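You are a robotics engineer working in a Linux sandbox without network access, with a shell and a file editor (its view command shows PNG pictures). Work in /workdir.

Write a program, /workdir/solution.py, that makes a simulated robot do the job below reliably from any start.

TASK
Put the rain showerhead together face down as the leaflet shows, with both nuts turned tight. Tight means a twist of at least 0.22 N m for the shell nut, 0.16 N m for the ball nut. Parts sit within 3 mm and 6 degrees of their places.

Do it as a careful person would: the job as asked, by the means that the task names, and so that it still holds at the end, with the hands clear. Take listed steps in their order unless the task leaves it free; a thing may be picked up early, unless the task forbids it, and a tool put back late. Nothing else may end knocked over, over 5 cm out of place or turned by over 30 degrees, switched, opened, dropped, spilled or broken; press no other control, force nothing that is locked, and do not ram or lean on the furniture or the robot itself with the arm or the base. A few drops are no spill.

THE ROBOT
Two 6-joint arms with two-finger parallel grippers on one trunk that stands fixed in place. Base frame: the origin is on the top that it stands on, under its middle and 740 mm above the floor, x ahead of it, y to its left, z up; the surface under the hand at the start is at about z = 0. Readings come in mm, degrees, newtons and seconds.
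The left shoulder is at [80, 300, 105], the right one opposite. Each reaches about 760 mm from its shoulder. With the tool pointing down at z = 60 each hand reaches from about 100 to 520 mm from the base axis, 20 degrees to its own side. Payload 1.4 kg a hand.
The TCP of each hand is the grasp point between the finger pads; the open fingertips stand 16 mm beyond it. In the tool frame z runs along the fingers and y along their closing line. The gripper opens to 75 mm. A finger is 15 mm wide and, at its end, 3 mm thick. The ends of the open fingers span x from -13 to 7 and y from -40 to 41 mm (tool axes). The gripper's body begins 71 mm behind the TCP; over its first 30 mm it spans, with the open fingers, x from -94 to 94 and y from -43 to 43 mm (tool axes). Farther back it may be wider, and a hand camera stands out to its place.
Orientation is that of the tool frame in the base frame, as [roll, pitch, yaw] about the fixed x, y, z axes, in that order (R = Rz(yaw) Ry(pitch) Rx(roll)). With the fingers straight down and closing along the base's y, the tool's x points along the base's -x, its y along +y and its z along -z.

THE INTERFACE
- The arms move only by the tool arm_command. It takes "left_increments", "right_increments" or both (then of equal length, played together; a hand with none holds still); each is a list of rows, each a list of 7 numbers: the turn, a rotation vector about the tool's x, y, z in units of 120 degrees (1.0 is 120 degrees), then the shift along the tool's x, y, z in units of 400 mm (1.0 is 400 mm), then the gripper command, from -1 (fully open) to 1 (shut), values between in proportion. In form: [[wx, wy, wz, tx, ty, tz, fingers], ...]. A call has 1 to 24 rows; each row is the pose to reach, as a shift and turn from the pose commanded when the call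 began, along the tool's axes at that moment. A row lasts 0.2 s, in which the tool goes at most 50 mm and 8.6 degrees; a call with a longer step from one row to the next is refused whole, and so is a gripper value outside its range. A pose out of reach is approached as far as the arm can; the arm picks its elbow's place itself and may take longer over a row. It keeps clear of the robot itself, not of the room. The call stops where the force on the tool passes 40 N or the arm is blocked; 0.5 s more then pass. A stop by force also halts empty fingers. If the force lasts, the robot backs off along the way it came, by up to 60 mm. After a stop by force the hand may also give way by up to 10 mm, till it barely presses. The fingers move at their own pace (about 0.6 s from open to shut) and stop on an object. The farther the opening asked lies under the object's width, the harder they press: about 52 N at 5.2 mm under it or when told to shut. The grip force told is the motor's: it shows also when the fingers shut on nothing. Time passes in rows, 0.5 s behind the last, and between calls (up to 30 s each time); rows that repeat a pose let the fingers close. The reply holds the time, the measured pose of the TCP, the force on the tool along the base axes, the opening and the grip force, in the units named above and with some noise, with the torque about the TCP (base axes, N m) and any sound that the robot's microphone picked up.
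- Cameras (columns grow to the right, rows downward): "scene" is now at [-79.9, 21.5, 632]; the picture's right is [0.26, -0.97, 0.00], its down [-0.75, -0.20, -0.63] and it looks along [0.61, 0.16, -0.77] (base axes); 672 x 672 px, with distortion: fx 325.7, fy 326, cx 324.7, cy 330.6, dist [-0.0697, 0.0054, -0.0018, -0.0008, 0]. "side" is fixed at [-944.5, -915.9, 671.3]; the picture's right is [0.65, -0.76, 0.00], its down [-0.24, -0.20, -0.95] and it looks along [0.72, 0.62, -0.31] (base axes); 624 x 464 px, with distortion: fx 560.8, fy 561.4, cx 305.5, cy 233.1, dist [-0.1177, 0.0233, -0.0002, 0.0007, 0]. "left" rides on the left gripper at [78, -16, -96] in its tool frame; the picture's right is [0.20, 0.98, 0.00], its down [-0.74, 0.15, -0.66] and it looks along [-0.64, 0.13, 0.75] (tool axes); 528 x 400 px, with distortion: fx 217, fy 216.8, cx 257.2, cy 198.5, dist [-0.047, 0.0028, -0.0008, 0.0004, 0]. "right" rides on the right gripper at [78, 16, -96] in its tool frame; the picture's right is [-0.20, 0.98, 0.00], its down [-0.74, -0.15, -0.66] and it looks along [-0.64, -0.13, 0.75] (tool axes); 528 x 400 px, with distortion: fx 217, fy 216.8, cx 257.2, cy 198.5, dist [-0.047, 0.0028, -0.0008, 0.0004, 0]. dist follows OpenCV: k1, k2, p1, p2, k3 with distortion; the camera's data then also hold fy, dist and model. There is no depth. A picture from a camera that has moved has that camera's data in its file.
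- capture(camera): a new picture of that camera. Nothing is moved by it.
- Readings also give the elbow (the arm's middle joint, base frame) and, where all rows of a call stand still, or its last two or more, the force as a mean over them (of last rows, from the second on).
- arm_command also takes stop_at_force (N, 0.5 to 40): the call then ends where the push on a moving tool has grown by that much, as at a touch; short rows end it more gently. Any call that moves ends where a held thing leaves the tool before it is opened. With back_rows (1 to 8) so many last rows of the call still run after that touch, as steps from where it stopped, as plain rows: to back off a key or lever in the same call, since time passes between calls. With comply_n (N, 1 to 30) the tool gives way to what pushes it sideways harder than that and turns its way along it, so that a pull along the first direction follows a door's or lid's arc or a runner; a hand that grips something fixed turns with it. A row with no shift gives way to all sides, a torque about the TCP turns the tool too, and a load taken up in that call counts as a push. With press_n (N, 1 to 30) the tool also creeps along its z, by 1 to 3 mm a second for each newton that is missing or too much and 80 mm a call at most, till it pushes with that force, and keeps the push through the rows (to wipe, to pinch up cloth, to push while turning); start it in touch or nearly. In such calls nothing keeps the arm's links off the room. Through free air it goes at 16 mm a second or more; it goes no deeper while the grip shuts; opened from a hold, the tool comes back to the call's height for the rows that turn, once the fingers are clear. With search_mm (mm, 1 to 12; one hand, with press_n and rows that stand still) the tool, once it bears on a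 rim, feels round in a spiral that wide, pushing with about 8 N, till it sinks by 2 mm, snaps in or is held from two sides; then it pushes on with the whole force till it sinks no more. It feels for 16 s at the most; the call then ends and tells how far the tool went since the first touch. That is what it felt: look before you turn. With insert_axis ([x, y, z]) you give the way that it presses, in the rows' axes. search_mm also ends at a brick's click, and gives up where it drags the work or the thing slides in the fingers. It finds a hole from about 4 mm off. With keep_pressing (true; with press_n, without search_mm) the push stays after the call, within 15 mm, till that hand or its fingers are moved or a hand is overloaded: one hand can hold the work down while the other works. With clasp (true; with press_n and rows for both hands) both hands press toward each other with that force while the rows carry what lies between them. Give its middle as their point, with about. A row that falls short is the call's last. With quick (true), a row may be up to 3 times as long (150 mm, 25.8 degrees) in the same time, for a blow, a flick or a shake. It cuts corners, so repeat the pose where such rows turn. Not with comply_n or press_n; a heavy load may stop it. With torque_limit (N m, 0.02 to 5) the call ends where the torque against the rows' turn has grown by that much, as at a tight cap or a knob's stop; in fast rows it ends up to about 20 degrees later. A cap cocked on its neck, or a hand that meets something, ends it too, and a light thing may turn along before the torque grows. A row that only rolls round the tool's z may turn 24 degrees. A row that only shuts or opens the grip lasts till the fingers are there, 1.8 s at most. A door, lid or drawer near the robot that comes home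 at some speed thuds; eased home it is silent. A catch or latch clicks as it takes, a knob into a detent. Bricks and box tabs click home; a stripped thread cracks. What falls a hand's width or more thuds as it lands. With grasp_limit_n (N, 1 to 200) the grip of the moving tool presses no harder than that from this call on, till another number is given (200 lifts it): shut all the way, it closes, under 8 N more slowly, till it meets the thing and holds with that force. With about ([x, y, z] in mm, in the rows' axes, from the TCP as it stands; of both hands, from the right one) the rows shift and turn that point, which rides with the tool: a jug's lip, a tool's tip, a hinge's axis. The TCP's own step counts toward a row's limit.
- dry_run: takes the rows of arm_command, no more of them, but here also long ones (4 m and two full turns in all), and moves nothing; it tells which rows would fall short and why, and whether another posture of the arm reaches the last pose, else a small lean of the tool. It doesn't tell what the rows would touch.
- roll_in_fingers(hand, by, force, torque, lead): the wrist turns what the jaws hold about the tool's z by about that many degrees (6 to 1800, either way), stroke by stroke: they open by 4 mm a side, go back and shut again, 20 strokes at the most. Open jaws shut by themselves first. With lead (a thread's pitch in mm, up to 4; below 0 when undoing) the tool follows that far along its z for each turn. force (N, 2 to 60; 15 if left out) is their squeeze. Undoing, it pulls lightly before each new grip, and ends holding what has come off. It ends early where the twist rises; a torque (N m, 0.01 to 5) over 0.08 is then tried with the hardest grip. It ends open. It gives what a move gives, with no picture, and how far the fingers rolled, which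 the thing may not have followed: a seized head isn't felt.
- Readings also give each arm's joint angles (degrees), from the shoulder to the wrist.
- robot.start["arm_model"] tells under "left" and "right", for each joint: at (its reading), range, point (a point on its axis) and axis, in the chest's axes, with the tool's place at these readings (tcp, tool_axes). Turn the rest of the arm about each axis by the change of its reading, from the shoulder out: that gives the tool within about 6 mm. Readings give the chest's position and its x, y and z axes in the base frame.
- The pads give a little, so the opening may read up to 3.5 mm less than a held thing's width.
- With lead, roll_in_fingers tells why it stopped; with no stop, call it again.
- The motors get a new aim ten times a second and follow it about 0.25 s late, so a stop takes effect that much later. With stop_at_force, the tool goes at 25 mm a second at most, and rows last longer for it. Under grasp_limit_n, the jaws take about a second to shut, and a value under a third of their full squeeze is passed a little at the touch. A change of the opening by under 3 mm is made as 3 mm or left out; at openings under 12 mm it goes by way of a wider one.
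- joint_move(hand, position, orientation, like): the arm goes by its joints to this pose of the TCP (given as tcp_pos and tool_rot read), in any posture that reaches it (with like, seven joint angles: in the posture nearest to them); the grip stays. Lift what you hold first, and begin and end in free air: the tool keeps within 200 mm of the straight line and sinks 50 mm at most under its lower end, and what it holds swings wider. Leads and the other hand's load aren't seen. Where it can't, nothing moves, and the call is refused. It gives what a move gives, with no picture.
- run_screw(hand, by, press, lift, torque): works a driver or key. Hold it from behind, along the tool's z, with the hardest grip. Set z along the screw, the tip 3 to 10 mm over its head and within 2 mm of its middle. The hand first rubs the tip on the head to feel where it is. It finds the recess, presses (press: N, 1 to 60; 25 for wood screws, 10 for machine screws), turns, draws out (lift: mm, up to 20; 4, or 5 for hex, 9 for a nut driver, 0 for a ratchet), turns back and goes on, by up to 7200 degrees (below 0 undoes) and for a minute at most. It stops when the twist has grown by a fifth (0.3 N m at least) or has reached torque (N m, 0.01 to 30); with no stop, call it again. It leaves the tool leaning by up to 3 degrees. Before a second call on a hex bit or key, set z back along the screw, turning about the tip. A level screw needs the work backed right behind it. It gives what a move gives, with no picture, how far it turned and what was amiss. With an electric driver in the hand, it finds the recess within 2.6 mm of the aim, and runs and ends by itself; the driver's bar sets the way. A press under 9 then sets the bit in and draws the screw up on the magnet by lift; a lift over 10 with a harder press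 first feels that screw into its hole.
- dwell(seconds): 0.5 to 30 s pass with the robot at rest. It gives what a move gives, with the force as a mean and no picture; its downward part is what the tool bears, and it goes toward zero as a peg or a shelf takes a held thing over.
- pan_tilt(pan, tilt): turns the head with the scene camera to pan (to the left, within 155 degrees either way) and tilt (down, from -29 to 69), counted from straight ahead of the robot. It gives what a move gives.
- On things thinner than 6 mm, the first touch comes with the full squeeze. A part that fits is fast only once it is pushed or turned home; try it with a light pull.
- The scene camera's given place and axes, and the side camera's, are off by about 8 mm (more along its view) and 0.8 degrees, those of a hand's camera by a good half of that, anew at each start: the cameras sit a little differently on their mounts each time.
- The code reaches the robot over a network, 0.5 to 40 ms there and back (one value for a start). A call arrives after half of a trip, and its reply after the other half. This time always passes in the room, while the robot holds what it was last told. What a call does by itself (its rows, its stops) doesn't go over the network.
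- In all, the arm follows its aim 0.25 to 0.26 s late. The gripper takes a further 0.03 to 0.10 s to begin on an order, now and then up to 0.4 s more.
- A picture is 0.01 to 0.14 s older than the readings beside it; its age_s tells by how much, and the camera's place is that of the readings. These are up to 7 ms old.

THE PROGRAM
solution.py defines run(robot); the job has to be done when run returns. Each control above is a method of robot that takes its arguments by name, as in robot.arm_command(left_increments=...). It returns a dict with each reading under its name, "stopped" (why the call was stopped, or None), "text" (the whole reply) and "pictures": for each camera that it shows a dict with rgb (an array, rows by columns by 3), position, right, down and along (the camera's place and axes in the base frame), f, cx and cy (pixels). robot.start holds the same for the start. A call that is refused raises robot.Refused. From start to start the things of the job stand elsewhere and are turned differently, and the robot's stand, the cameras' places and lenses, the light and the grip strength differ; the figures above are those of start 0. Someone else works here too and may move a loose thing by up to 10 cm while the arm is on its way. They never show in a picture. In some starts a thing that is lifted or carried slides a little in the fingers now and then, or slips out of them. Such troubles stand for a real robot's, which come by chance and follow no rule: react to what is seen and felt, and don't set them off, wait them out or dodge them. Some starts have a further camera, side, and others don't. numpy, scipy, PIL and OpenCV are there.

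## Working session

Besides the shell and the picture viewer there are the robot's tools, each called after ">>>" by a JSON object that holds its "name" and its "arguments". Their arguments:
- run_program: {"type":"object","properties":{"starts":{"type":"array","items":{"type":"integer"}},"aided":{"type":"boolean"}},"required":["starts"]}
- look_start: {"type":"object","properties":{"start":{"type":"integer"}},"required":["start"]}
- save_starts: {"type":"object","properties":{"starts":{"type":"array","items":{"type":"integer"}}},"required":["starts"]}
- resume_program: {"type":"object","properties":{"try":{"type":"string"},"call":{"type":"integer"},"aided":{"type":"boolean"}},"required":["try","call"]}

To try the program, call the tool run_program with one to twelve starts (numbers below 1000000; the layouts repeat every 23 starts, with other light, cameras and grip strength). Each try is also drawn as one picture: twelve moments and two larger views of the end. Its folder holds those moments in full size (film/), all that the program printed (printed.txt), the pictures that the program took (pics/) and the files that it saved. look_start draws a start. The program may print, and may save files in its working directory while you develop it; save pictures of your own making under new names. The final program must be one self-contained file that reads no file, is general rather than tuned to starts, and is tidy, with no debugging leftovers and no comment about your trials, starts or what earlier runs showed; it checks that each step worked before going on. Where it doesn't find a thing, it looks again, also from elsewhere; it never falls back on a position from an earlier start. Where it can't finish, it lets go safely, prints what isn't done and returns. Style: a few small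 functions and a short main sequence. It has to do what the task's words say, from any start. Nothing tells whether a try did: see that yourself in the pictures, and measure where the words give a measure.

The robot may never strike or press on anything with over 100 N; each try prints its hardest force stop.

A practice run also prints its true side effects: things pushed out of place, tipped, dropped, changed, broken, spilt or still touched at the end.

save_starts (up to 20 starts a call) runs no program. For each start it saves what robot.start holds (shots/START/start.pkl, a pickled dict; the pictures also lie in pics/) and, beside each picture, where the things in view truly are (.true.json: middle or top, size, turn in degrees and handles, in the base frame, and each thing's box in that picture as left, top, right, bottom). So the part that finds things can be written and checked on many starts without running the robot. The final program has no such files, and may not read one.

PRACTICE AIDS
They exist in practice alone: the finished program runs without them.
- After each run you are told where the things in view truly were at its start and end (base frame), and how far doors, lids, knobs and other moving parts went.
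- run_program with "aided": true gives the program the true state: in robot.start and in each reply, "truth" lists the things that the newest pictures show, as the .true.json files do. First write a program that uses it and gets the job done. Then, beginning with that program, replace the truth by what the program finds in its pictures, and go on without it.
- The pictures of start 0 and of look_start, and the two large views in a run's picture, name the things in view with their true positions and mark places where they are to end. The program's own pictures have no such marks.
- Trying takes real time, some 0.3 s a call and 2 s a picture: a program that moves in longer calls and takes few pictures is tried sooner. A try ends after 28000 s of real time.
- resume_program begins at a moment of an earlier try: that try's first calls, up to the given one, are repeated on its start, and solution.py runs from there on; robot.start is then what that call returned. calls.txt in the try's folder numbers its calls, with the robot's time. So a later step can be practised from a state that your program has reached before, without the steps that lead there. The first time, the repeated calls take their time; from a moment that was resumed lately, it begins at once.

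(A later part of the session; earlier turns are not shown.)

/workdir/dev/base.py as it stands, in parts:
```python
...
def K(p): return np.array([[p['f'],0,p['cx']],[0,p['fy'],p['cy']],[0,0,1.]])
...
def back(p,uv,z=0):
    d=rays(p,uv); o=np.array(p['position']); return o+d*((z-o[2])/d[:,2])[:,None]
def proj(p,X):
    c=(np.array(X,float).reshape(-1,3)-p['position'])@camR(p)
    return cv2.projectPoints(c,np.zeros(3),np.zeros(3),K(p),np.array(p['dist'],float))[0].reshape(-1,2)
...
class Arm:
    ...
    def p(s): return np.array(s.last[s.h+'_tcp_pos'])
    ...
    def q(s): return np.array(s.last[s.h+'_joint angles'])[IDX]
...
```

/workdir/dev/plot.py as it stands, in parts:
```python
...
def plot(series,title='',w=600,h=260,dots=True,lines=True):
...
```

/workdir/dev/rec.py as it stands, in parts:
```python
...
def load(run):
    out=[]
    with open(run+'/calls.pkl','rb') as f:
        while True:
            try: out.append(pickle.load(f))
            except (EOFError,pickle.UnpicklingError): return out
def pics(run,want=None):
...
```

View /workdir/m1.png

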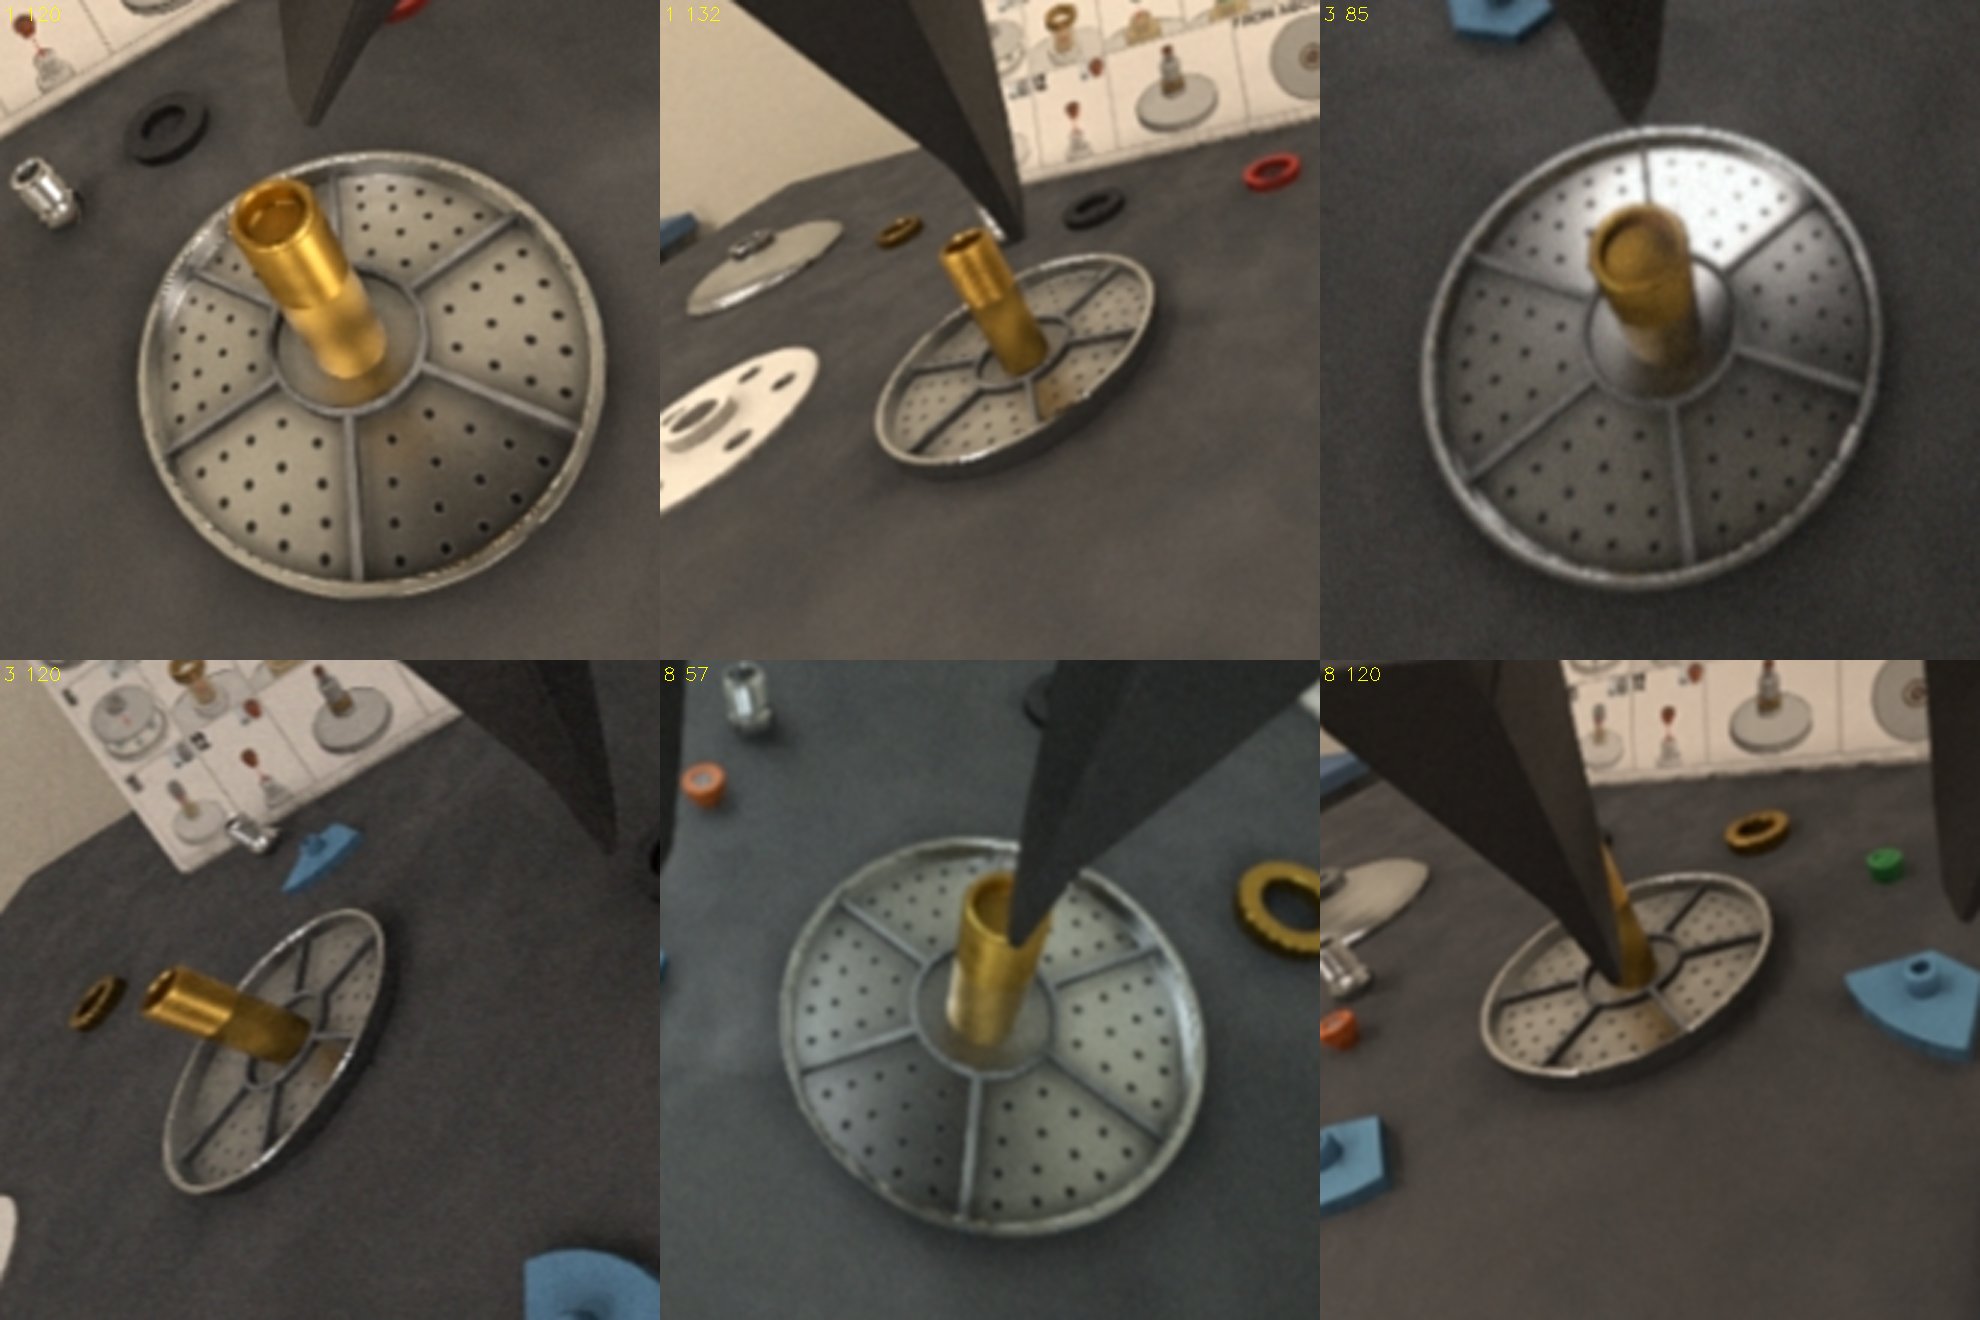

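```bash
cd /workdir/dev; cat > dots.py <<'E'
from base import *
import rec
from scipy.optimize import least_squares
from scipy import ndimage
d=[d for d in rec.pics('../runs/009_start1',lambda n,t,c:n==120) if d['n']==120][0]; p=d['pic']
c=np.array([368,69,38*.4]); u0=proj(p,c)[0]
f=lambda x,y: u0+np.array([109.5-(x-1)/3,109.5-(y-1)/3])
g=p['rgb'].astype(np.float32).mean(2); dog=cv2.GaussianBlur(g,(0,0),2)-cv2.GaussianBlur(g,(0,0),.9)
big=cv2.resize(dog,None,fx=8,fy=8,interpolation=cv2.INTER_CUBIC)
pk=np.argwhere((big==ndimage.maximum_filter(big,25))&(big>5))[:,::-1]; pk=(pk+.5)/8-.5
# middle dots of the outer rows, by eye
mid=np.array([f(250,526),f(484,526),f(560,315),f(419,190),f(176,357)])
ang=np.radians([0,60,120,180,300]); X=np.c_[np.cos(ang),np.sin(ang),0*ang]*64
ok,r,t=cv2.solvePnP(X,mid,K(p),np.array(p['dist']),flags=cv2.SOLVEPNP_IPPE)
R=cv2.Rodrigues(r)[0]; q=dict(p,position=(-R.T@t).ravel(),right=R[0],down=R[1],along=R[2]); print(q['position'])
B=back(q,pk); rr=np.hypot(B[:,0],B[:,1]); aa=(np.degrees(np.arctan2(B[:,1],B[:,0]))+30)%60-30
from plot import *
m=rr<75
X,Y=np.meshgrid(np.arange(-80,80,.25),np.arange(-80,80,.25)); uv=proj(q,np.c_[X.ravel(),Y.ravel(),0*X.ravel()]).reshape(*X.shape,2).astype(np.float32)
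o=cv2.remap(p['rgb'][...,::-1],uv[...,0],uv[...,1],cv2.INTER_CUBIC)
cv2.imwrite('../m1.png',np.hstack([plot([(aa[m],rr[m])],w=700,h=640,lines=False),o]))
print(np.degrees(np.arctan2(*(back(p,mid,3)-back(p,proj(q,[0,0,0]),3))[:,1::-1].T)))
E
python3 dots.py
```

```text
[ 74.44411335 102.18733509 206.59078198]
[ 118.4588475   179.24362424 -120.49478165  -61.08212064   60.20028061]
```

View /workdir/m1.png

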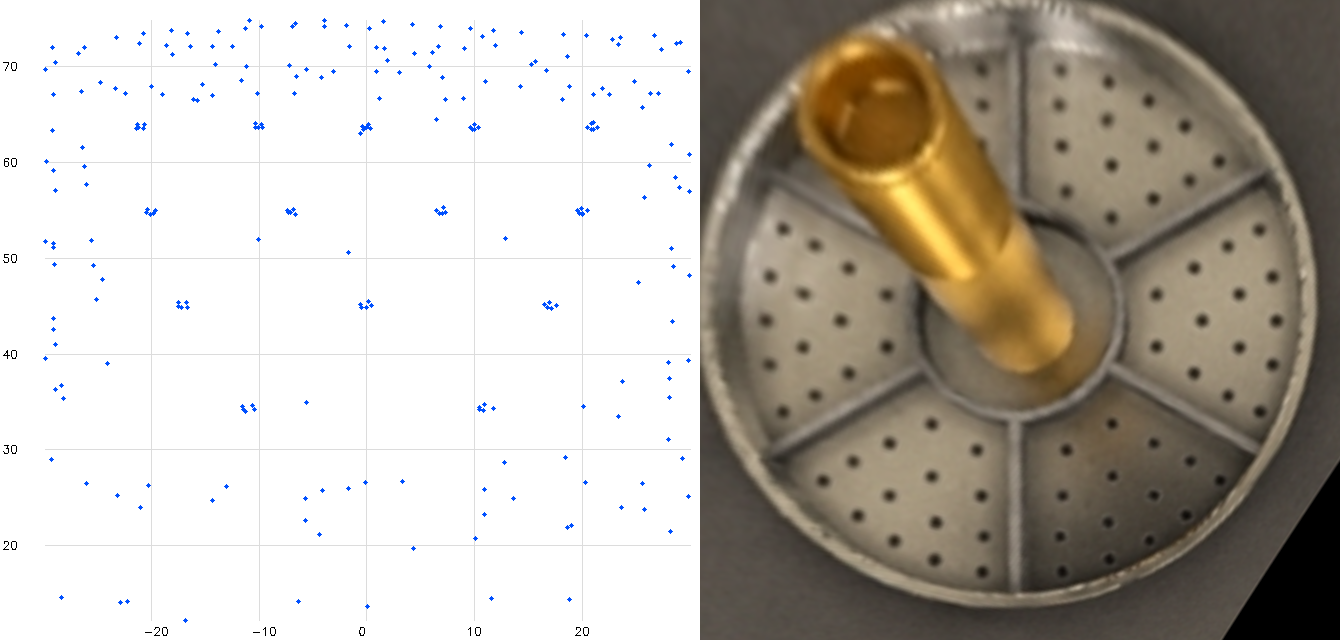

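```bash
cd /workdir; ls -la . src dev runs; cat src/a_geometry.py
```

```text
.:
total 2716
drwxr-xr-x  8 agent agent    4096 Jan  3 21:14 .
drwxr-xr-x 22 root  root     4096 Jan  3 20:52 ..
drwxr-xr-x  3 agent agent    4096 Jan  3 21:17 dev
-rw-r--r--  1 agent agent    1063 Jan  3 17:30 lay.py
-rw-r--r--  1 agent agent  498763 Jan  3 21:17 m1.png
-rw-r--r--  1 agent agent 2233791 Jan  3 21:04 m2.png
drwxr-xr-x  2 agent agent    4096 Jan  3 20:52 pics
drwxr-xr-x 15 agent agent    4096 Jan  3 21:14 runs
drwxr-xr-x 42 agent agent    4096 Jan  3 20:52 shots
-rw-r--r--  1 agent agent      70 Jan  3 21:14 solution.py
drwxr-xr-x  3 agent agent    4096 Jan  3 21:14 src
drwxr-xr-x  3 agent agent    4096 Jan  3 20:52 start0

dev:
total 64
drwxr-xr-x 3 agent agent 4096 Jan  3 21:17 .
drwxr-xr-x 8 agent agent 4096 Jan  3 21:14 ..
drwxr-xr-x 2 agent agent 4096 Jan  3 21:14 __pycache__
-rw-r--r-- 1 agent agent 3721 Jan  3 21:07 base.py
-rw-r--r-- 1 agent agent 3742 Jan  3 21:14 collect.py
-rw-r--r-- 1 agent agent 1072 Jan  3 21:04 crops.py
-rw-r--r-- 1 agent agent 1435 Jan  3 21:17 dots.py
-rw-r--r-- 1 agent agent  849 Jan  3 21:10 frp.py
-rw-r--r-- 1 agent agent 1616 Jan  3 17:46 kin.py
-rw-r--r-- 1 agent agent  775 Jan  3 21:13 mounts.py
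-rw-r--r-- 1 agent agent 1311 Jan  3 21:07 plot.py
-rw-r--r-- 1 agent agent 2115 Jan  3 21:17 rec.py
-rw-r--r-- 1 agent agent  882 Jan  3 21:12 tex.py
-rw-r--r-- 1 agent agent  600 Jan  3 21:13 tops.py
-rw-r--r-- 1 agent agent  781 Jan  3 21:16 v1.py
-rw-r--r-- 1 agent agent 1136 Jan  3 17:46 ws.py

runs:
total 60
drwxr-xr-x 15 agent agent 4096 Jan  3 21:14 .
drwxr-xr-x  8 agent agent 4096 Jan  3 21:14 ..
drwxr-xr-x  2 agent agent 4096 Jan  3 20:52 003_start0
drwxr-xr-x  2 agent agent 4096 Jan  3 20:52 004_start0
drwxr-xr-x  2 agent agent 4096 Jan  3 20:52 005_start0
drwxr-xr-x  4 agent agent 4096 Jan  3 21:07 006_start11
drwxr-xr-x  4 agent agent 4096 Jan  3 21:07 006_start2
drwxr-xr-x  4 agent agent 4096 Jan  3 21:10 007_start2
drwxr-xr-x  4 agent agent 4096 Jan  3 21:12 008_start2
drwxr-xr-x  4 agent agent 4096 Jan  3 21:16 009_start1
drwxr-xr-x  4 agent agent 4096 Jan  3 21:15 009_start10
drwxr-xr-x  4 agent agent 4096 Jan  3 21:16 009_start22
drwxr-xr-x  4 agent agent 4096 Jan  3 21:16 009_start3
drwxr-xr-x  4 agent agent 4096 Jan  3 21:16 009_start5
drwxr-xr-x  4 agent agent 4096 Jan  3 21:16 009_start8

src:
total 16
drwxr-xr-x 3 agent agent 4096 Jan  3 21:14 .
drwxr-xr-x 8 agent agent 4096 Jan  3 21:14 ..
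drwxr-xr-x 2 agent agent 4096 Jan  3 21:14 __pycache__
-rw-r--r-- 1 agent agent 3879 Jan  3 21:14 a_geometry.py
"""Puts the rain showerhead together, face down, in the leaflet's order."""
import cv2
import numpy as np
from scipy import ndimage
from scipy.spatial.transform import Rotation

# ---------------------------------------------------------------- geometry
# Lengths are in mm, angles in degrees, poses are 4 x 4 matrices.

UP = np.array([0.0, 0.0, 1.0])


def pose(position=(0, 0, 0), rotation=np.eye(3)):
    T = np.eye(4)
    T[:3, :3], T[:3, 3] = rotation, position
    return T


def turn(vector):
    return cv2.Rodrigues(np.radians(np.asarray(vector, float)))[0]


def turn_vector(rotation):
    return Rotation.from_matrix(rotation).as_rotvec(degrees=True)


def inverse(T):
    return pose(-T[:3, :3].T @ T[:3, 3], T[:3, :3].T)


def apply(T, points):
    return np.asarray(points, float) @ T[:3, :3].T + T[:3, 3]


def upright(position, yaw=0.0):
    return pose(position, turn([0, 0, yaw]))


def raised(T, height):
    return pose([0, 0, height]) @ T


def nudged(T, change):
    """T shifted by change[:3] and turned by change[3:], both in its own axes."""
    return T @ pose(change[:3], turn(change[3:]))


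def difference(A, B):
    """The change that nudges A onto B."""
    D = inverse(A) @ B
    return np.r_[D[:3, 3], turn_vector(D[:3, :3])]


def bearing(vector):
    return np.degrees(np.arctan2(vector[1], vector[0]))


def heading(angle):
    return np.array([np.cos(np.radians(angle)), np.sin(np.radians(angle)), 0.0])


def wrap(angle, period=360.0):
    return (angle + period / 2) % period - period / 2


def norm(v):
    return np.linalg.norm(v, axis=-1)


def unit(v):
    return v / np.maximum(norm(v), 1e-9)[..., None]


# -------------------------------------------------------------- kinematics
# Joints: base swing, shoulder, elbow, wrist pitch, wrist yaw, roll.

BASES = {"left": np.array([60.0, 300.0, 0.0]), "right": np.array([60.0, -300.0, 0.0])}
SHOULDER = np.array([20.0, 0.0, 105.0])
UPPER_ARM = np.array([0.0, 0.0, 264.0])
FOREARM = np.array([-60.0, 0.0, 245.0])
WRIST = np.array([0.0, 0.0, 74.0])
HAND = np.array([44.0, 0.0, 166.3])
JOINT_LOW = np.array([-145.0, -85.0, 3.0, -87.5, -86.0, -117.5])
JOINT_HIGH = np.array([145.0, 115.0, 172.0, 87.5, 86.0, 117.5])


def chain(base, q):
    """The shoulder, elbow, two wrist points and TCP, and the tool's rotation."""
    swing = turn([0, 0, q[0]])
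    points = [base + swing @ SHOULDER]
    for link, pitch in zip((UPPER_ARM, FOREARM, WRIST), np.cumsum(q[1:4])):
        R = swing @ turn([0, pitch, 0])
        points.append(points[-1] + R @ link)
    R = R @ turn([q[4], 0, 0]) @ turn([0, 0, q[5]])
    return np.array(points + [points[-1] + R @ HAND]), R


def forward(base, q):
    points, R = chain(base, q)
    return pose(points[-1], R)


def joints_for(base, T):
    """Joint angles for a tool pose; beyond reach the elbow comes out under its limit."""
    centre = T[:3, 3] - T[:3, :3] @ HAND - base
    swing = bearing(centre)
    M = turn([0, 0, -swing]) @ T[:3, :3]
    pitch = np.degrees(np.arctan2(M[0, 2], M[2, 2])) % 360
    yaw = -np.degrees(np.arcsin(np.clip(M[1, 2], -1, 1)))
    roll = np.degrees(np.arctan2(M[1, 0], M[1, 1]))
    x, _, z = turn([0, 0, -swing]) @ centre - turn([0, pitch, 0]) @ WRIST - SHOULDER
    a, b = norm(UPPER_ARM), norm(FOREARM)
    bend = np.arccos(np.clip((x * x + z * z - a * a - b * b) / (2 * a * b), -1, 1))
    shoulder = np.degrees(np.arctan2(x, z) - np.arctan2(b * np.sin(bend), a + b * np.cos(bend)))
    elbow = np.degrees(bend - np.arctan2(FOREARM[0], FOREARM[2]))
    return np.array([swing, shoulder, elbow, pitch - shoulder - elbow, yaw, roll])


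def tool_pose(base, position, lean=0.0, spin=0.0):
    """Fingers down, spun about their own axis, then leaning away from the arm's base."""
    swing = bearing(np.asarray(position) - base)
    return pose(position, turn([0, 0, swing]) @ turn([0, 180 - lean, 0]) @ turn([0, 0, spin]))
```

```bash
cd /workdir; cat dev/rec.py dev/base.py dev/collect.py dev/plot.py; cat solution.py
```

```text
"""dev only: wraps the robot and logs every call"""
import pickle, time
class Rec:
    def __init__(s,robot):
        s._r=robot; s.start=robot.start; s.Refused=robot.Refused; s.n=0; s.truth=robot.start.get('truth')
        s.f=open('calls.pkl','wb'); s.t0=time.time(); s.note('start',s._slim(robot.start))
    def _slim(s,r):
        d={k:v for k,v in r.items() if k!='pictures'}
        d['pictures']={c:{k:v for k,v in p.items() if k!='rgb'} for c,p in r.get('pictures',{}).items()}
        return d
    def note(s,tag,data):
        pickle.dump(dict(n=s.n,name=tag,data=data,t=time.time()-s.t0),s.f); s.f.flush()
    def __getattr__(s,name):
        fn=getattr(s._r,name)
        def call(**kw):
            s.n+=1
            r=fn(**kw)
            if r.get('truth') is not None: s.truth=r['truth']
            s.note(name,dict(args=kw,reply=s._slim(r)))
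            for p in r.get('pictures',{}).values(): p['n']=s.n
            return r
        return call
def load(run):
    out=[]
    with open(run+'/calls.pkl','rb') as f:
        while True:
            try: out.append(pickle.load(f))
            except (EOFError,pickle.UnpicklingError): return out
def pics(run,want=None):
    "pictures with the last readings before them"
    import cv2,glob,os
    files=sorted(glob.glob(run+'/pics/*.png'),key=lambda f:int(os.path.basename(f).split('_')[0])); files=[f for f in files if not os.path.basename(f).startswith('000_')]
    L=load(run); last=L[0]['data']; out=[]; hist=[last]; tag=None
    for e in L[1:]:
        if e['name']=='tag': tag=e['data']
        if not isinstance(e['data'],dict) or 'reply' not in e['data']: continue
        r=e['data']['reply']
        if 'clock' in r: last=r; hist.append(r)
        if e['name']=='capture':
            c=e['data']['args']['camera']; p=dict(r['pictures'][c]); p['n']=e['n']
            f=files[len(out)]; assert c in os.path.basename(f)
            if want is None or want(e['n'],tag,c): p['rgb']=cv2.imread(f)[...,::-1].copy()
            out.append(dict(cam=c,pic=p,read=last,hist=hist[-12:],file=f,truth=r.get('truth'),n=e['n'],tag=tag))
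    return out
import sys; sys.path.insert(0,'/workdir/dev')
from kin import *
import cv2, pickle, json, time
def K(p): return np.array([[p['f'],0,p['cx']],[0,p['fy'],p['cy']],[0,0,1.]])
def camR(p): return np.array([p['right'],p['down'],p['along']],float).T
def rays(p,uv):
    n=cv2.undistortPoints(np.array(uv,float).reshape(-1,1,2),K(p),np.array(p['dist'],float)).reshape(-1,2)
    return np.c_[n,np.ones(len(n))]@camR(p).T
def back(p,uv,z=0):
    d=rays(p,uv); o=np.array(p['position']); return o+d*((z-o[2])/d[:,2])[:,None]
def proj(p,X):
    c=(np.array(X,float).reshape(-1,3)-p['position'])@camR(p)
    return cv2.projectPoints(c,np.zeros(3),np.zeros(3),K(p),np.array(p['dist'],float))[0].reshape(-1,2)
def start(s): return pickle.load(open(f'/workdir/shots/{s}/start.pkl','rb'))
def truth(s):
    th={}
    for c in ['scene','left','right','side']:
        for t in json.load(open(f'/workdir/shots/{s}/pics/000_{c}.true.json'))['things']: th[(t['name'],tuple(t['centre']))]=t
    return [th[k] for k in sorted(th)]
def tool(yaw=0,lean=0,spin=0):
    "lean: fingers tilt outward along azimuth yaw; spin about the tool's own z"
    return rv([0,0,np.radians(yaw)])@RR([180,lean,180])@rv([0,0,np.radians(spin)])
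class Arm:
    def __init__(s,robot,hand):
        s.r=robot; s.h=hand; s.k=Kin(robot.start,hand); s.last=robot.start; s.g=-1
        s.cp,s.cR=s.p,s.R
    @property
    def p(s): return np.array(s.last[s.h+'_tcp_pos'])
    @property
    def R(s): return RR(s.last[s.h+'_tool_rot'])
    @property
    def q(s): return np.array(s.last[s.h+'_joint angles'])[IDX]
    @property
    def F(s): return np.array(s.last[s.h+'_wrist_force'])
    @property
    def gap(s): return s.last[s.h+'_finger_gap']
    def jm(s,p,R):
        s.last=s.r.joint_move(hand=s.h,position=list(map(float,p)),orientation=list(map(float,rpy(R))))
        s.cp,s.cR=np.array(p,float),R
    def go(s,p,R=None,g=None,step=40,hold=0,**kw):
        if R is None: R=s.cR
        if g is not None: s.g=g
        d=s.cR.T@(np.array(p)-s.cp); w=Rot.from_matrix(s.cR.T@R).as_rotvec(degrees=True)
        n=int(max(1,np.ceil(np.linalg.norm(d)/step),np.ceil(np.linalg.norm(w)/8)))
        rows=[list(np.r_[w/120*i/n,d/400*i/n,s.g]) for i in range(1,n+1)]
        rows+=[rows[-1]]*hold
        s.last=s.r.arm_command(**{s.h+'_increments':rows},**kw)
        s.cp,s.cR=np.array(p,float),R
        return s.last
    def pic(s): return s.r.capture(camera=s.h)['pictures'][s.h]
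def feas(a,p,R,m=3):
    az=np.degrees(np.arctan2(p[1]-a.k.pt[0][1],p[0]-60))
    q0=np.array([az*(-1 if a.h=='left' else 1),20,90,60,90,0.])
    q,e=a.k.ik(np.array(p,float),R,q0)
    lo=a.k.rng[:,0]+m; lo[2]=15
    return e<0.1 and np.all(q>=lo) and np.all(q<=a.k.rng[:,1]-m)
def azim(a,p): return np.degrees(np.arctan2(p[1]-a.k.pt[0][1],p[0]-60))
def minlean(a,p,spin=0,l0=0):
    for l in range(l0,75,3):
        if feas(a,p,tool(azim(a,p),l,spin)): return l
    return None
LOG=[]
def snap(a,tag=''):
    p=a.pic(); LOG.append(dict(tag=tag,hand=a.h,pic=p,read={k:v for k,v in a.last.items() if k not in('pictures','text')},cmd=(a.cp,a.cR)))
    return p
def savelog(robot): pickle.dump(dict(log=LOG,start={k:v for k,v in robot.start.items()}),open('log.pkl','wb'))
def travel(a,p,R,zs=120):
    c=a.cp.copy()
    if c[2]<zs-1:
        up=np.r_[c[:2],zs]; l=minlean(a,up); a.go(up,tool(azim(a,up),l,0))
    up=np.r_[p[:2],max(zs,p[2])]; l=minlean(a,up); a.go(up,tool(azim(a,up),l,0))
    a.go(p,R)
def finq(k,q,p,R):
    pp,Rr,J,_=k.fk(q,True)
    W=np.r_[[1/.1]*3,[1/np.radians(.05)]*3]
    A=np.vstack([J*W[:,None],np.eye(6)/np.radians(.035)])
    b=np.r_[W*np.r_[p-pp,Rot.from_matrix(R@Rr.T).as_rotvec()],np.zeros(6)]
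    return q+np.degrees(np.linalg.lstsq(A,b,rcond=None)[0])
import sys; sys.path[:0]=['/workdir/dev','/workdir/src']
from a_geometry import *
from rec import Rec
class A:
    def __init__(s,r,h):
        s.r=r;s.h=h;s.b=BASES[h];s.last=r.start;s.g=-1;s.qc=s.q
    @property
    def T(s): return pose(s.last[s.h+'_tcp_pos'],Rotation.from_euler('xyz',s.last[s.h+'_tool_rot'],degrees=True).as_matrix())
    @property
    def q(s): return joints_for(s.b,s.T)
    def sync(s,T):
        s.last=s.r.joint_move(hand=s.h,position=T[:3,3].tolist(),orientation=Rotation.from_matrix(T[:3,:3]).as_euler('xyz',degrees=True).tolist()); s.qc=joints_for(s.b,T)
    def go(s,T,hold=2):
        T0=forward(s.b,s.qc)
        def pol(T):
            d=T[:3,3]-s.b; a=bearing(d); return np.array([a,norm(d[:2]),d[2]]),turn([0,0,-a])@T[:3,:3]
        (a,Ra),(b,Rb)=pol(T0),pol(T); w=turn_vector(Ra.T@Rb)
        for n in range(1,200):
            qs=[]
            for t in np.linspace(0,1,n+1)[1:]:
                c=a+(b-a)*t
                qs.append(np.clip(joints_for(s.b,pose(s.b+heading(c[0])*c[1]+UP*c[2],turn([0,0,c[0]])@Ra@turn(w*t))),JOINT_LOW,JOINT_HIGH))
            Ts=[T0]+[forward(s.b,q) for q in qs]
            D=np.array([difference(x,y) for x,y in zip(Ts,Ts[1:])])
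            if norm(D[:,:3]).max()<60 and norm(D[:,3:]).max()<16: break
        qs+=[qs[-1]]*hold
        for i in range(0,len(qs),24):
            T0=forward(s.b,s.qc); rows=[]
            for q in qs[i:i+24]:
                d=difference(T0,forward(s.b,q)); rows.append(np.r_[d[3:]/120,d[:3]/400,s.g].tolist())
            q0=s.q; s.last=s.r.arm_command(**{s.h+'_increments':rows},quick=True)
            s.r.note('move',dict(hand=s.h,qs=[s.qc]+qs[i:i+24],q0=q0,q=s.q)); s.qc=q
            if s.last['stopped'] or 'short' in s.last['text']: print(s.last['text'])
    def pic(s,tag): s.r.note('tag',tag); s.r.capture(camera=s.h)
def ok(b,T,m=4):
    q=joints_for(b,T); return np.all(q>JOINT_LOW+[m,m,20,m,m,m]) and np.all(q<JOINT_HIGH-m)
def run(robot):
    r=Rec(robot); arms=[A(r,h) for h in BASES]; rng=np.random.default_rng(int(r.start['pictures']['scene']['f']*10))
    plate=np.array([t for t in r.truth if t['name']=='face plate'][0]['centre'])*[1,1,0]
    for a in arms:
        az=a.q[0]
        a.sync(tool_pose(a.b,a.b+heading(az)*230+UP*150,10))
        a.go(tool_pose(a.b,a.b+heading(-15 if a.h=='left' else 20)*300+UP*340,70))
        for g in (-1,-.33,.33,.9):
            a.g=g; a.go(forward(a.b,a.qc),hold=3); a.pic('grip')
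        a.g=-1
        a.go(tool_pose(a.b,a.b+heading(0)*130+UP*140,0))
        a.go(tool_pose(a.b,a.b+heading(110 if a.h=='left' else -110)*130+UP*140,0))
    for pan in (40,5,-30):
        r.pan_tilt(pan=pan,tilt=52); r.note('tag','scene'); r.capture(camera='scene')
    for a in arms:
        park=forward(a.b,a.qc)
        a.go(tool_pose(a.b,a.b+heading(0)*150+UP*140,0))
        Ts=[]
        while len(Ts)<28:
            d=plate-a.b
            near=len(Ts)<18
            az=bearing(d)+rng.uniform(-25,25) if near else (rng.uniform(-55,55) if a.h=='left' else rng.uniform(15,60))
            rad=rng.uniform(200,norm(d)+60 if near else 430)
            T=tool_pose(a.b,a.b+heading(az)*rad+UP*rng.uniform(125,170),rng.uniform(-3,30),rng.uniform(-112,112))
            T=nudged(T,np.r_[0,0,0,rng.uniform(-6,6,2),0])
            c=apply(inverse(T),plate)-[78,0,-96]
            if not ok(a.b,T) or (near and (unit(c)@unit(np.array([-.45,0,.9]))<.85 or norm(c)>380)): continue
            Ts.append(T)
        while Ts:
            i=np.argmin([np.abs((joints_for(a.b,T)-a.qc)*[1,.5,.3,.5,.5,1]).max()+rng.uniform(0,25) for T in Ts])
            a.go(Ts.pop(i)); a.pic('cal')
        a.go(tool_pose(a.b,a.b+heading(0)*130+UP*140,0)); a.go(park)
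    import time; print('real',time.time()-r.t0)
import numpy as np, cv2
COL=[(255,80,0),(0,0,255),(0,160,0),(200,0,200),(0,160,200),(90,90,90)]
def plot(series,title='',w=600,h=260,dots=True,lines=True):
    im=np.full((h,w,3),255,np.uint8)
    xs=np.concatenate([s[0] for s in series]); ys=np.concatenate([s[1] for s in series])
    x0,x1,y0,y1=xs.min(),xs.max(),np.nanmin(ys),np.nanmax(ys); y1+=1e-9;x1+=1e-9
    f=lambda x,y:(int(45+(x-x0)/(x1-x0)*(w-55)),int(h-20-(y-y0)/(y1-y0)*(h-40)))
    def ticks(a,b):
        st=10**np.floor(np.log10((b-a)/3)); st*= 1 if (b-a)/st<8 else 2 if (b-a)/st<16 else 5
        return np.arange(np.ceil(a/st),np.floor(b/st)+1)*st
    for y in ticks(y0,y1): cv2.line(im,f(x0,y),f(x1,y),(220,220,220)); cv2.putText(im,f'{y:.3g}',(2,f(x0,y)[1]+4),0,.38,(0,0,0))
    for x in ticks(x0,x1): cv2.line(im,f(x,y0),f(x,y1),(220,220,220)); cv2.putText(im,f'{x:.3g}',(f(x,y0)[0]-8,h-5),0,.38,(0,0,0))
    for (x,y),c in zip(series,COL*5):
        P=[f(a,b) for a,b in zip(x,y) if np.isfinite(b)]
        if lines: cv2.polylines(im,[np.array(P)],False,c,1,cv2.LINE_AA)
        if dots: [cv2.circle(im,p,2,c,-1) for p in P]
    cv2.putText(im,title,(50,13),0,.45,(0,0,0)); return im
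def grid(ims,n):
    ims=list(ims)
    while len(ims)%n: ims.append(ims[0]*0)
    return np.vstack([np.hstack(ims[i:i+n]) for i in range(0,len(ims),n)])
import sys; sys.path.insert(0,'/workdir/dev')
from collect import run
```

View /workdir/start0/pics/000_scene.png

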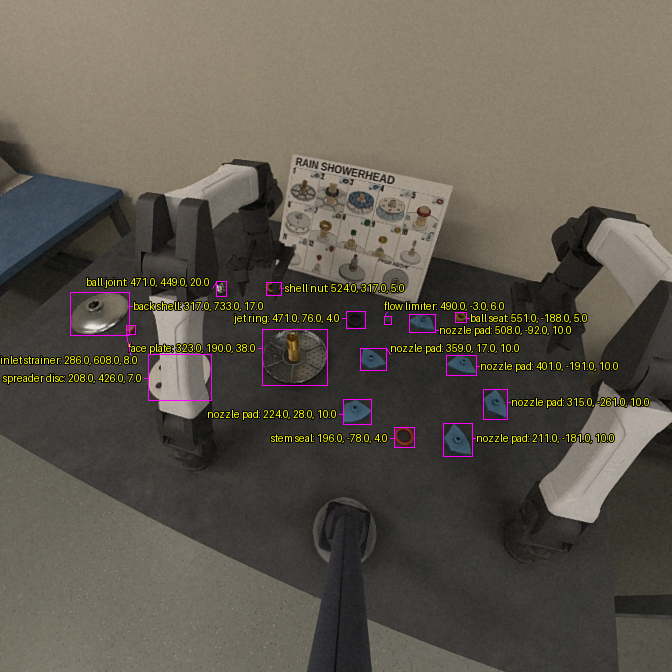

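```bash
cd /workdir; ls runs/009_start1 runs/009_start1/pics | head -120; cat start0/pics/000_scene.true.json 2>/dev/null | head -c 3000; ls start0/pics; python -c "
import json;d=json.load(open('shots/0/pics/000_scene.true.json'));
print(d.keys())
for t in d['things']: print(t)"
```

```text
runs/009_start1:
calls.pkl
calls.txt
film
film.png
pics
printed.txt
solution.py

runs/009_start1/pics:
000_left.json
000_left.png
000_right.json
000_right.png
000_scene.json
000_scene.png
000_side.json
000_side.png
004_left.json
004_left.png
007_left.json
007_left.png
009_left.json
009_left.png
011_left.json
011_left.png
019_right.json
019_right.png
021_right.json
021_right.png
023_right.json
023_right.png
026_right.json
026_right.png
031_scene.json
031_scene.png
033_scene.json
033_scene.png
035_scene.json
035_scene.png
038_left.json
038_left.png
040_left.json
040_left.png
043_left.json
043_left.png
045_left.json
045_left.png
047_left.json
047_left.png
049_left.json
049_left.png
052_left.json
052_left.png
054_left.json
054_left.png
056_left.json
056_left.png
058_left.json
058_left.png
061_left.json
061_left.png
063_left.json
063_left.png
065_left.json
065_left.png
067_left.json
067_left.png
070_left.json
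070_left.png
072_left.json
072_left.png
074_left.json
074_left.png
077_left.json
077_left.png
079_left.json
079_left.png
081_left.json
081_left.png
084_left.json
084_left.png
086_left.json
086_left.png
088_left.json
088_left.png
090_left.json
090_left.png
093_left.json
093_left.png
095_left.json
095_left.png
097_left.json
097_left.png
099_left.json
099_left.png
106_right.json
106_right.png
108_right.json
108_right.png
110_right.json
110_right.png
112_right.json
112_right.png
115_right.json
115_right.png
117_right.json
117_right.png
119_right.json
119_right.png
121_right.json
121_right.png
124_right.json
124_right.png
126_right.json
126_right.png
128_right.json
128_right.png
130_right.json
130_right.png
000_left.json
000_left.png
000_right.json
000_right.png
000_scene.json
000_scene.png
000_side.json
000_side.png
dict_keys(['time_s', 'things'])
{'name': 'face plate', 'centre': [323.0, 190.0, 38.0], 'size': [150.0, 150.0, 76.0], 'yaw': -17.0, 'tilt': 0, 'foot_top_z': [0.0, 76.0], 'box': [262, 329, 327, 385]}
{'name': 'nozzle pad', 'centre': [359.0, 17.0, 10.0], 'size': [43.0, 67.0, 20.0], 'yaw': -28.0, 'tilt': 0, 'foot_top_z': [0.0, 20.0], 'box': [360, 348, 386, 370]}
{'name': 'nozzle pad', 'centre': [315.0, -261.0, 10.0], 'size': [43.0, 67.0, 20.0], 'yaw': -72.0, 'tilt': 0, 'foot_top_z': [0.0, 20.0], 'box': [483, 389, 507, 419]}
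{'name': 'nozzle pad', 'centre': [401.0, -191.0, 10.0], 'size': [43.0, 67.0, 20.0], 'yaw': 173.0, 'tilt': 0, 'foot_top_z': [0.0, 20.0], 'box': [446, 355, 476, 375]}
{'name': 'nozzle pad', 'centre': [211.0, -181.0, 10.0], 'size': [43.0, 67.0, 20.0], 'yaw': -58.0, 'tilt': 0, 'foot_top_z': [0.0, 20.0], 'box': [443, 423, 472, 456]}
{'name': 'nozzle pad', 'centre': [508.0, -92.0, 10.0], 'size': [43.0, 67.0, 20.0], 'yaw': 169.0, 'tilt': 0, 'foot_top_z': [0.0, 20.0], 'box': [409, 314, 435, 332]}
{'name': 'nozzle pad', 'centre': [224.0, 28.0, 10.0], 'size': [43.0, 67.0, 20.0], 'yaw': -143.0, 'tilt': 0, 'foot_top_z': [0.0, 20.0], 'box': [343, 399, 371, 424]}
{'name': 'jet ring', 'centre': [471.0, 76.0, 4.0], 'size': [48.0, 48.0, 9.0], 'yaw': -144.0, 'tilt': 0, 'foot_top_z': [0.0, 9.0], 'box': [346, 311, 365, 328]}
{'name': 'spreader disc', 'centre': [208.0, 426.0, 7.0], 'size': [138.0, 138.0, 14.0], 'yaw': -156.0, 'tilt': 0, 'foot_top_z': [0.0, 14.0], 'box': [148, 354, 211, 400]}
{'name': 'stem seal', 'centre': [196.0, -78.0, 4.0], 'size': [38.0, 38.0, 8.0], 'yaw': 14.0, 'tilt': 0, 'foot_top_z': [0.0, 8.0], 'box': [394, 427, 414, 447]}
{'name': 'back shell', 'centre': [317.0, 733.0, 17.0], 'size': [150.0, 150.0, 35.0], 'yaw': 1.0, 'tilt': 0, 'foot_top_z': [0.0, 35.0], 'box': [70, 292, 129, 335]}
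{'name': 'flow limiter', 'centre': [490.0, -3.0, 6.0], 'size': [18.0, 18.0, 12.0], 'yaw': -94.0, 'tilt': 0, 'foot_top_z': [0.0, 12.0], 'box': [384, 316, 391, 324]}
{'name': 'ball seat', 'centre': [551.0, -188.0, 5.0], 'size': [26.0, 26.0, 10.0], 'yaw': 93.0, 'tilt': 0, 'foot_top_z': [0.0, 10.0], 'box': [455, 312, 466, 322]}
{'name': 'ball joint', 'centre': [471.0, 449.0, 20.0], 'size': [25.0, 25.0, 39.0], 'yaw': 122.0, 'tilt': 0, 'foot_top_z': [0.0, 39.0], 'box': [216, 281, 226, 296]}
{'name': 'inlet strainer', 'centre': [286.0, 608.0, 8.0], 'size': [19.0, 19.0, 16.0], 'yaw': -172.0, 'tilt': 0, 'foot_top_z': [0.0, 16.0], 'box': [126, 325, 135, 334]}
{'name': 'shell nut', 'centre': [524.0, 317.0, 5.0], 'size': [42.0, 42.0, 11.0], 'yaw': -86.0, 'tilt': 0, 'foot_top_z': [0.0, 11.0], 'box': [266, 282, 281, 295]}
```

```bash
cd /workdir; python - <<'E'
import pickle,cv2,numpy as np,sys
sys.path[:0]=['dev','src']
from plot import grid
d=pickle.load(open('runs/005_start0/log.pkl','rb'))
L=d['log']
print([(i,e['tag'],e['hand']) for i,e in enumerate(L)])
E
```

```text
[(0, 'back shell', 'left'), (1, 'back shell', 'left'), (2, 'back shell', 'left'), (3, 'inlet strainer', 'left'), (4, 'inlet strainer', 'left'), (5, 'inlet strainer', 'left'), (6, 'ball nut', 'left'), (7, 'ball nut', 'left'), (8, 'ball nut', 'left'), (9, 'ball joint', 'left'), (10, 'ball joint', 'left'), (11, 'ball joint', 'left'), (12, 'spreader disc', 'left'), (13, 'spreader disc', 'left'), (14, 'spreader disc', 'left'), (15, 'shell nut', 'left'), (16, 'shell nut', 'left'), (17, 'shell nut', 'left'), (18, 'face plate', 'left'), (19, 'face plate', 'left'), (20, 'face plate', 'left'), (21, 'jet ring', 'left'), (22, 'jet ring', 'left'), (23, 'jet ring', 'left'), (24, 'nozzle pad', 'left'), (25, 'nozzle pad', 'left'),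 (26, 'nozzle pad', 'left'), (27, 'nozzle pad', 'right'), (28, 'nozzle pad', 'right'), (29, 'nozzle pad', 'right'), (30, 'flow limiter', 'right'), (31, 'flow limiter', 'right'), (32, 'flow limiter', 'right'), (33, 'stem seal', 'right'), (34, 'stem seal', 'right'), (35, 'stem seal', 'right'), (36, 'nozzle pad', 'right'), (37, 'nozzle pad', 'right'), (38, 'nozzle pad', 'right'), (39, 'nozzle pad', 'right'), (40, 'nozzle pad', 'right'), (41, 'nozzle pad', 'right'), (42, 'ball seat', 'right'), (43, 'ball seat', 'right'), (44, 'ball seat', 'right'), (45, 'nozzle pad', 'right'), (46, 'nozzle pad', 'right'), (47, 'nozzle pad', 'right'), (48, 'nozzle pad', 'right'), (49, 'nozzle pad', 'right'), (50, 'nozzle pad', 'right')]
```

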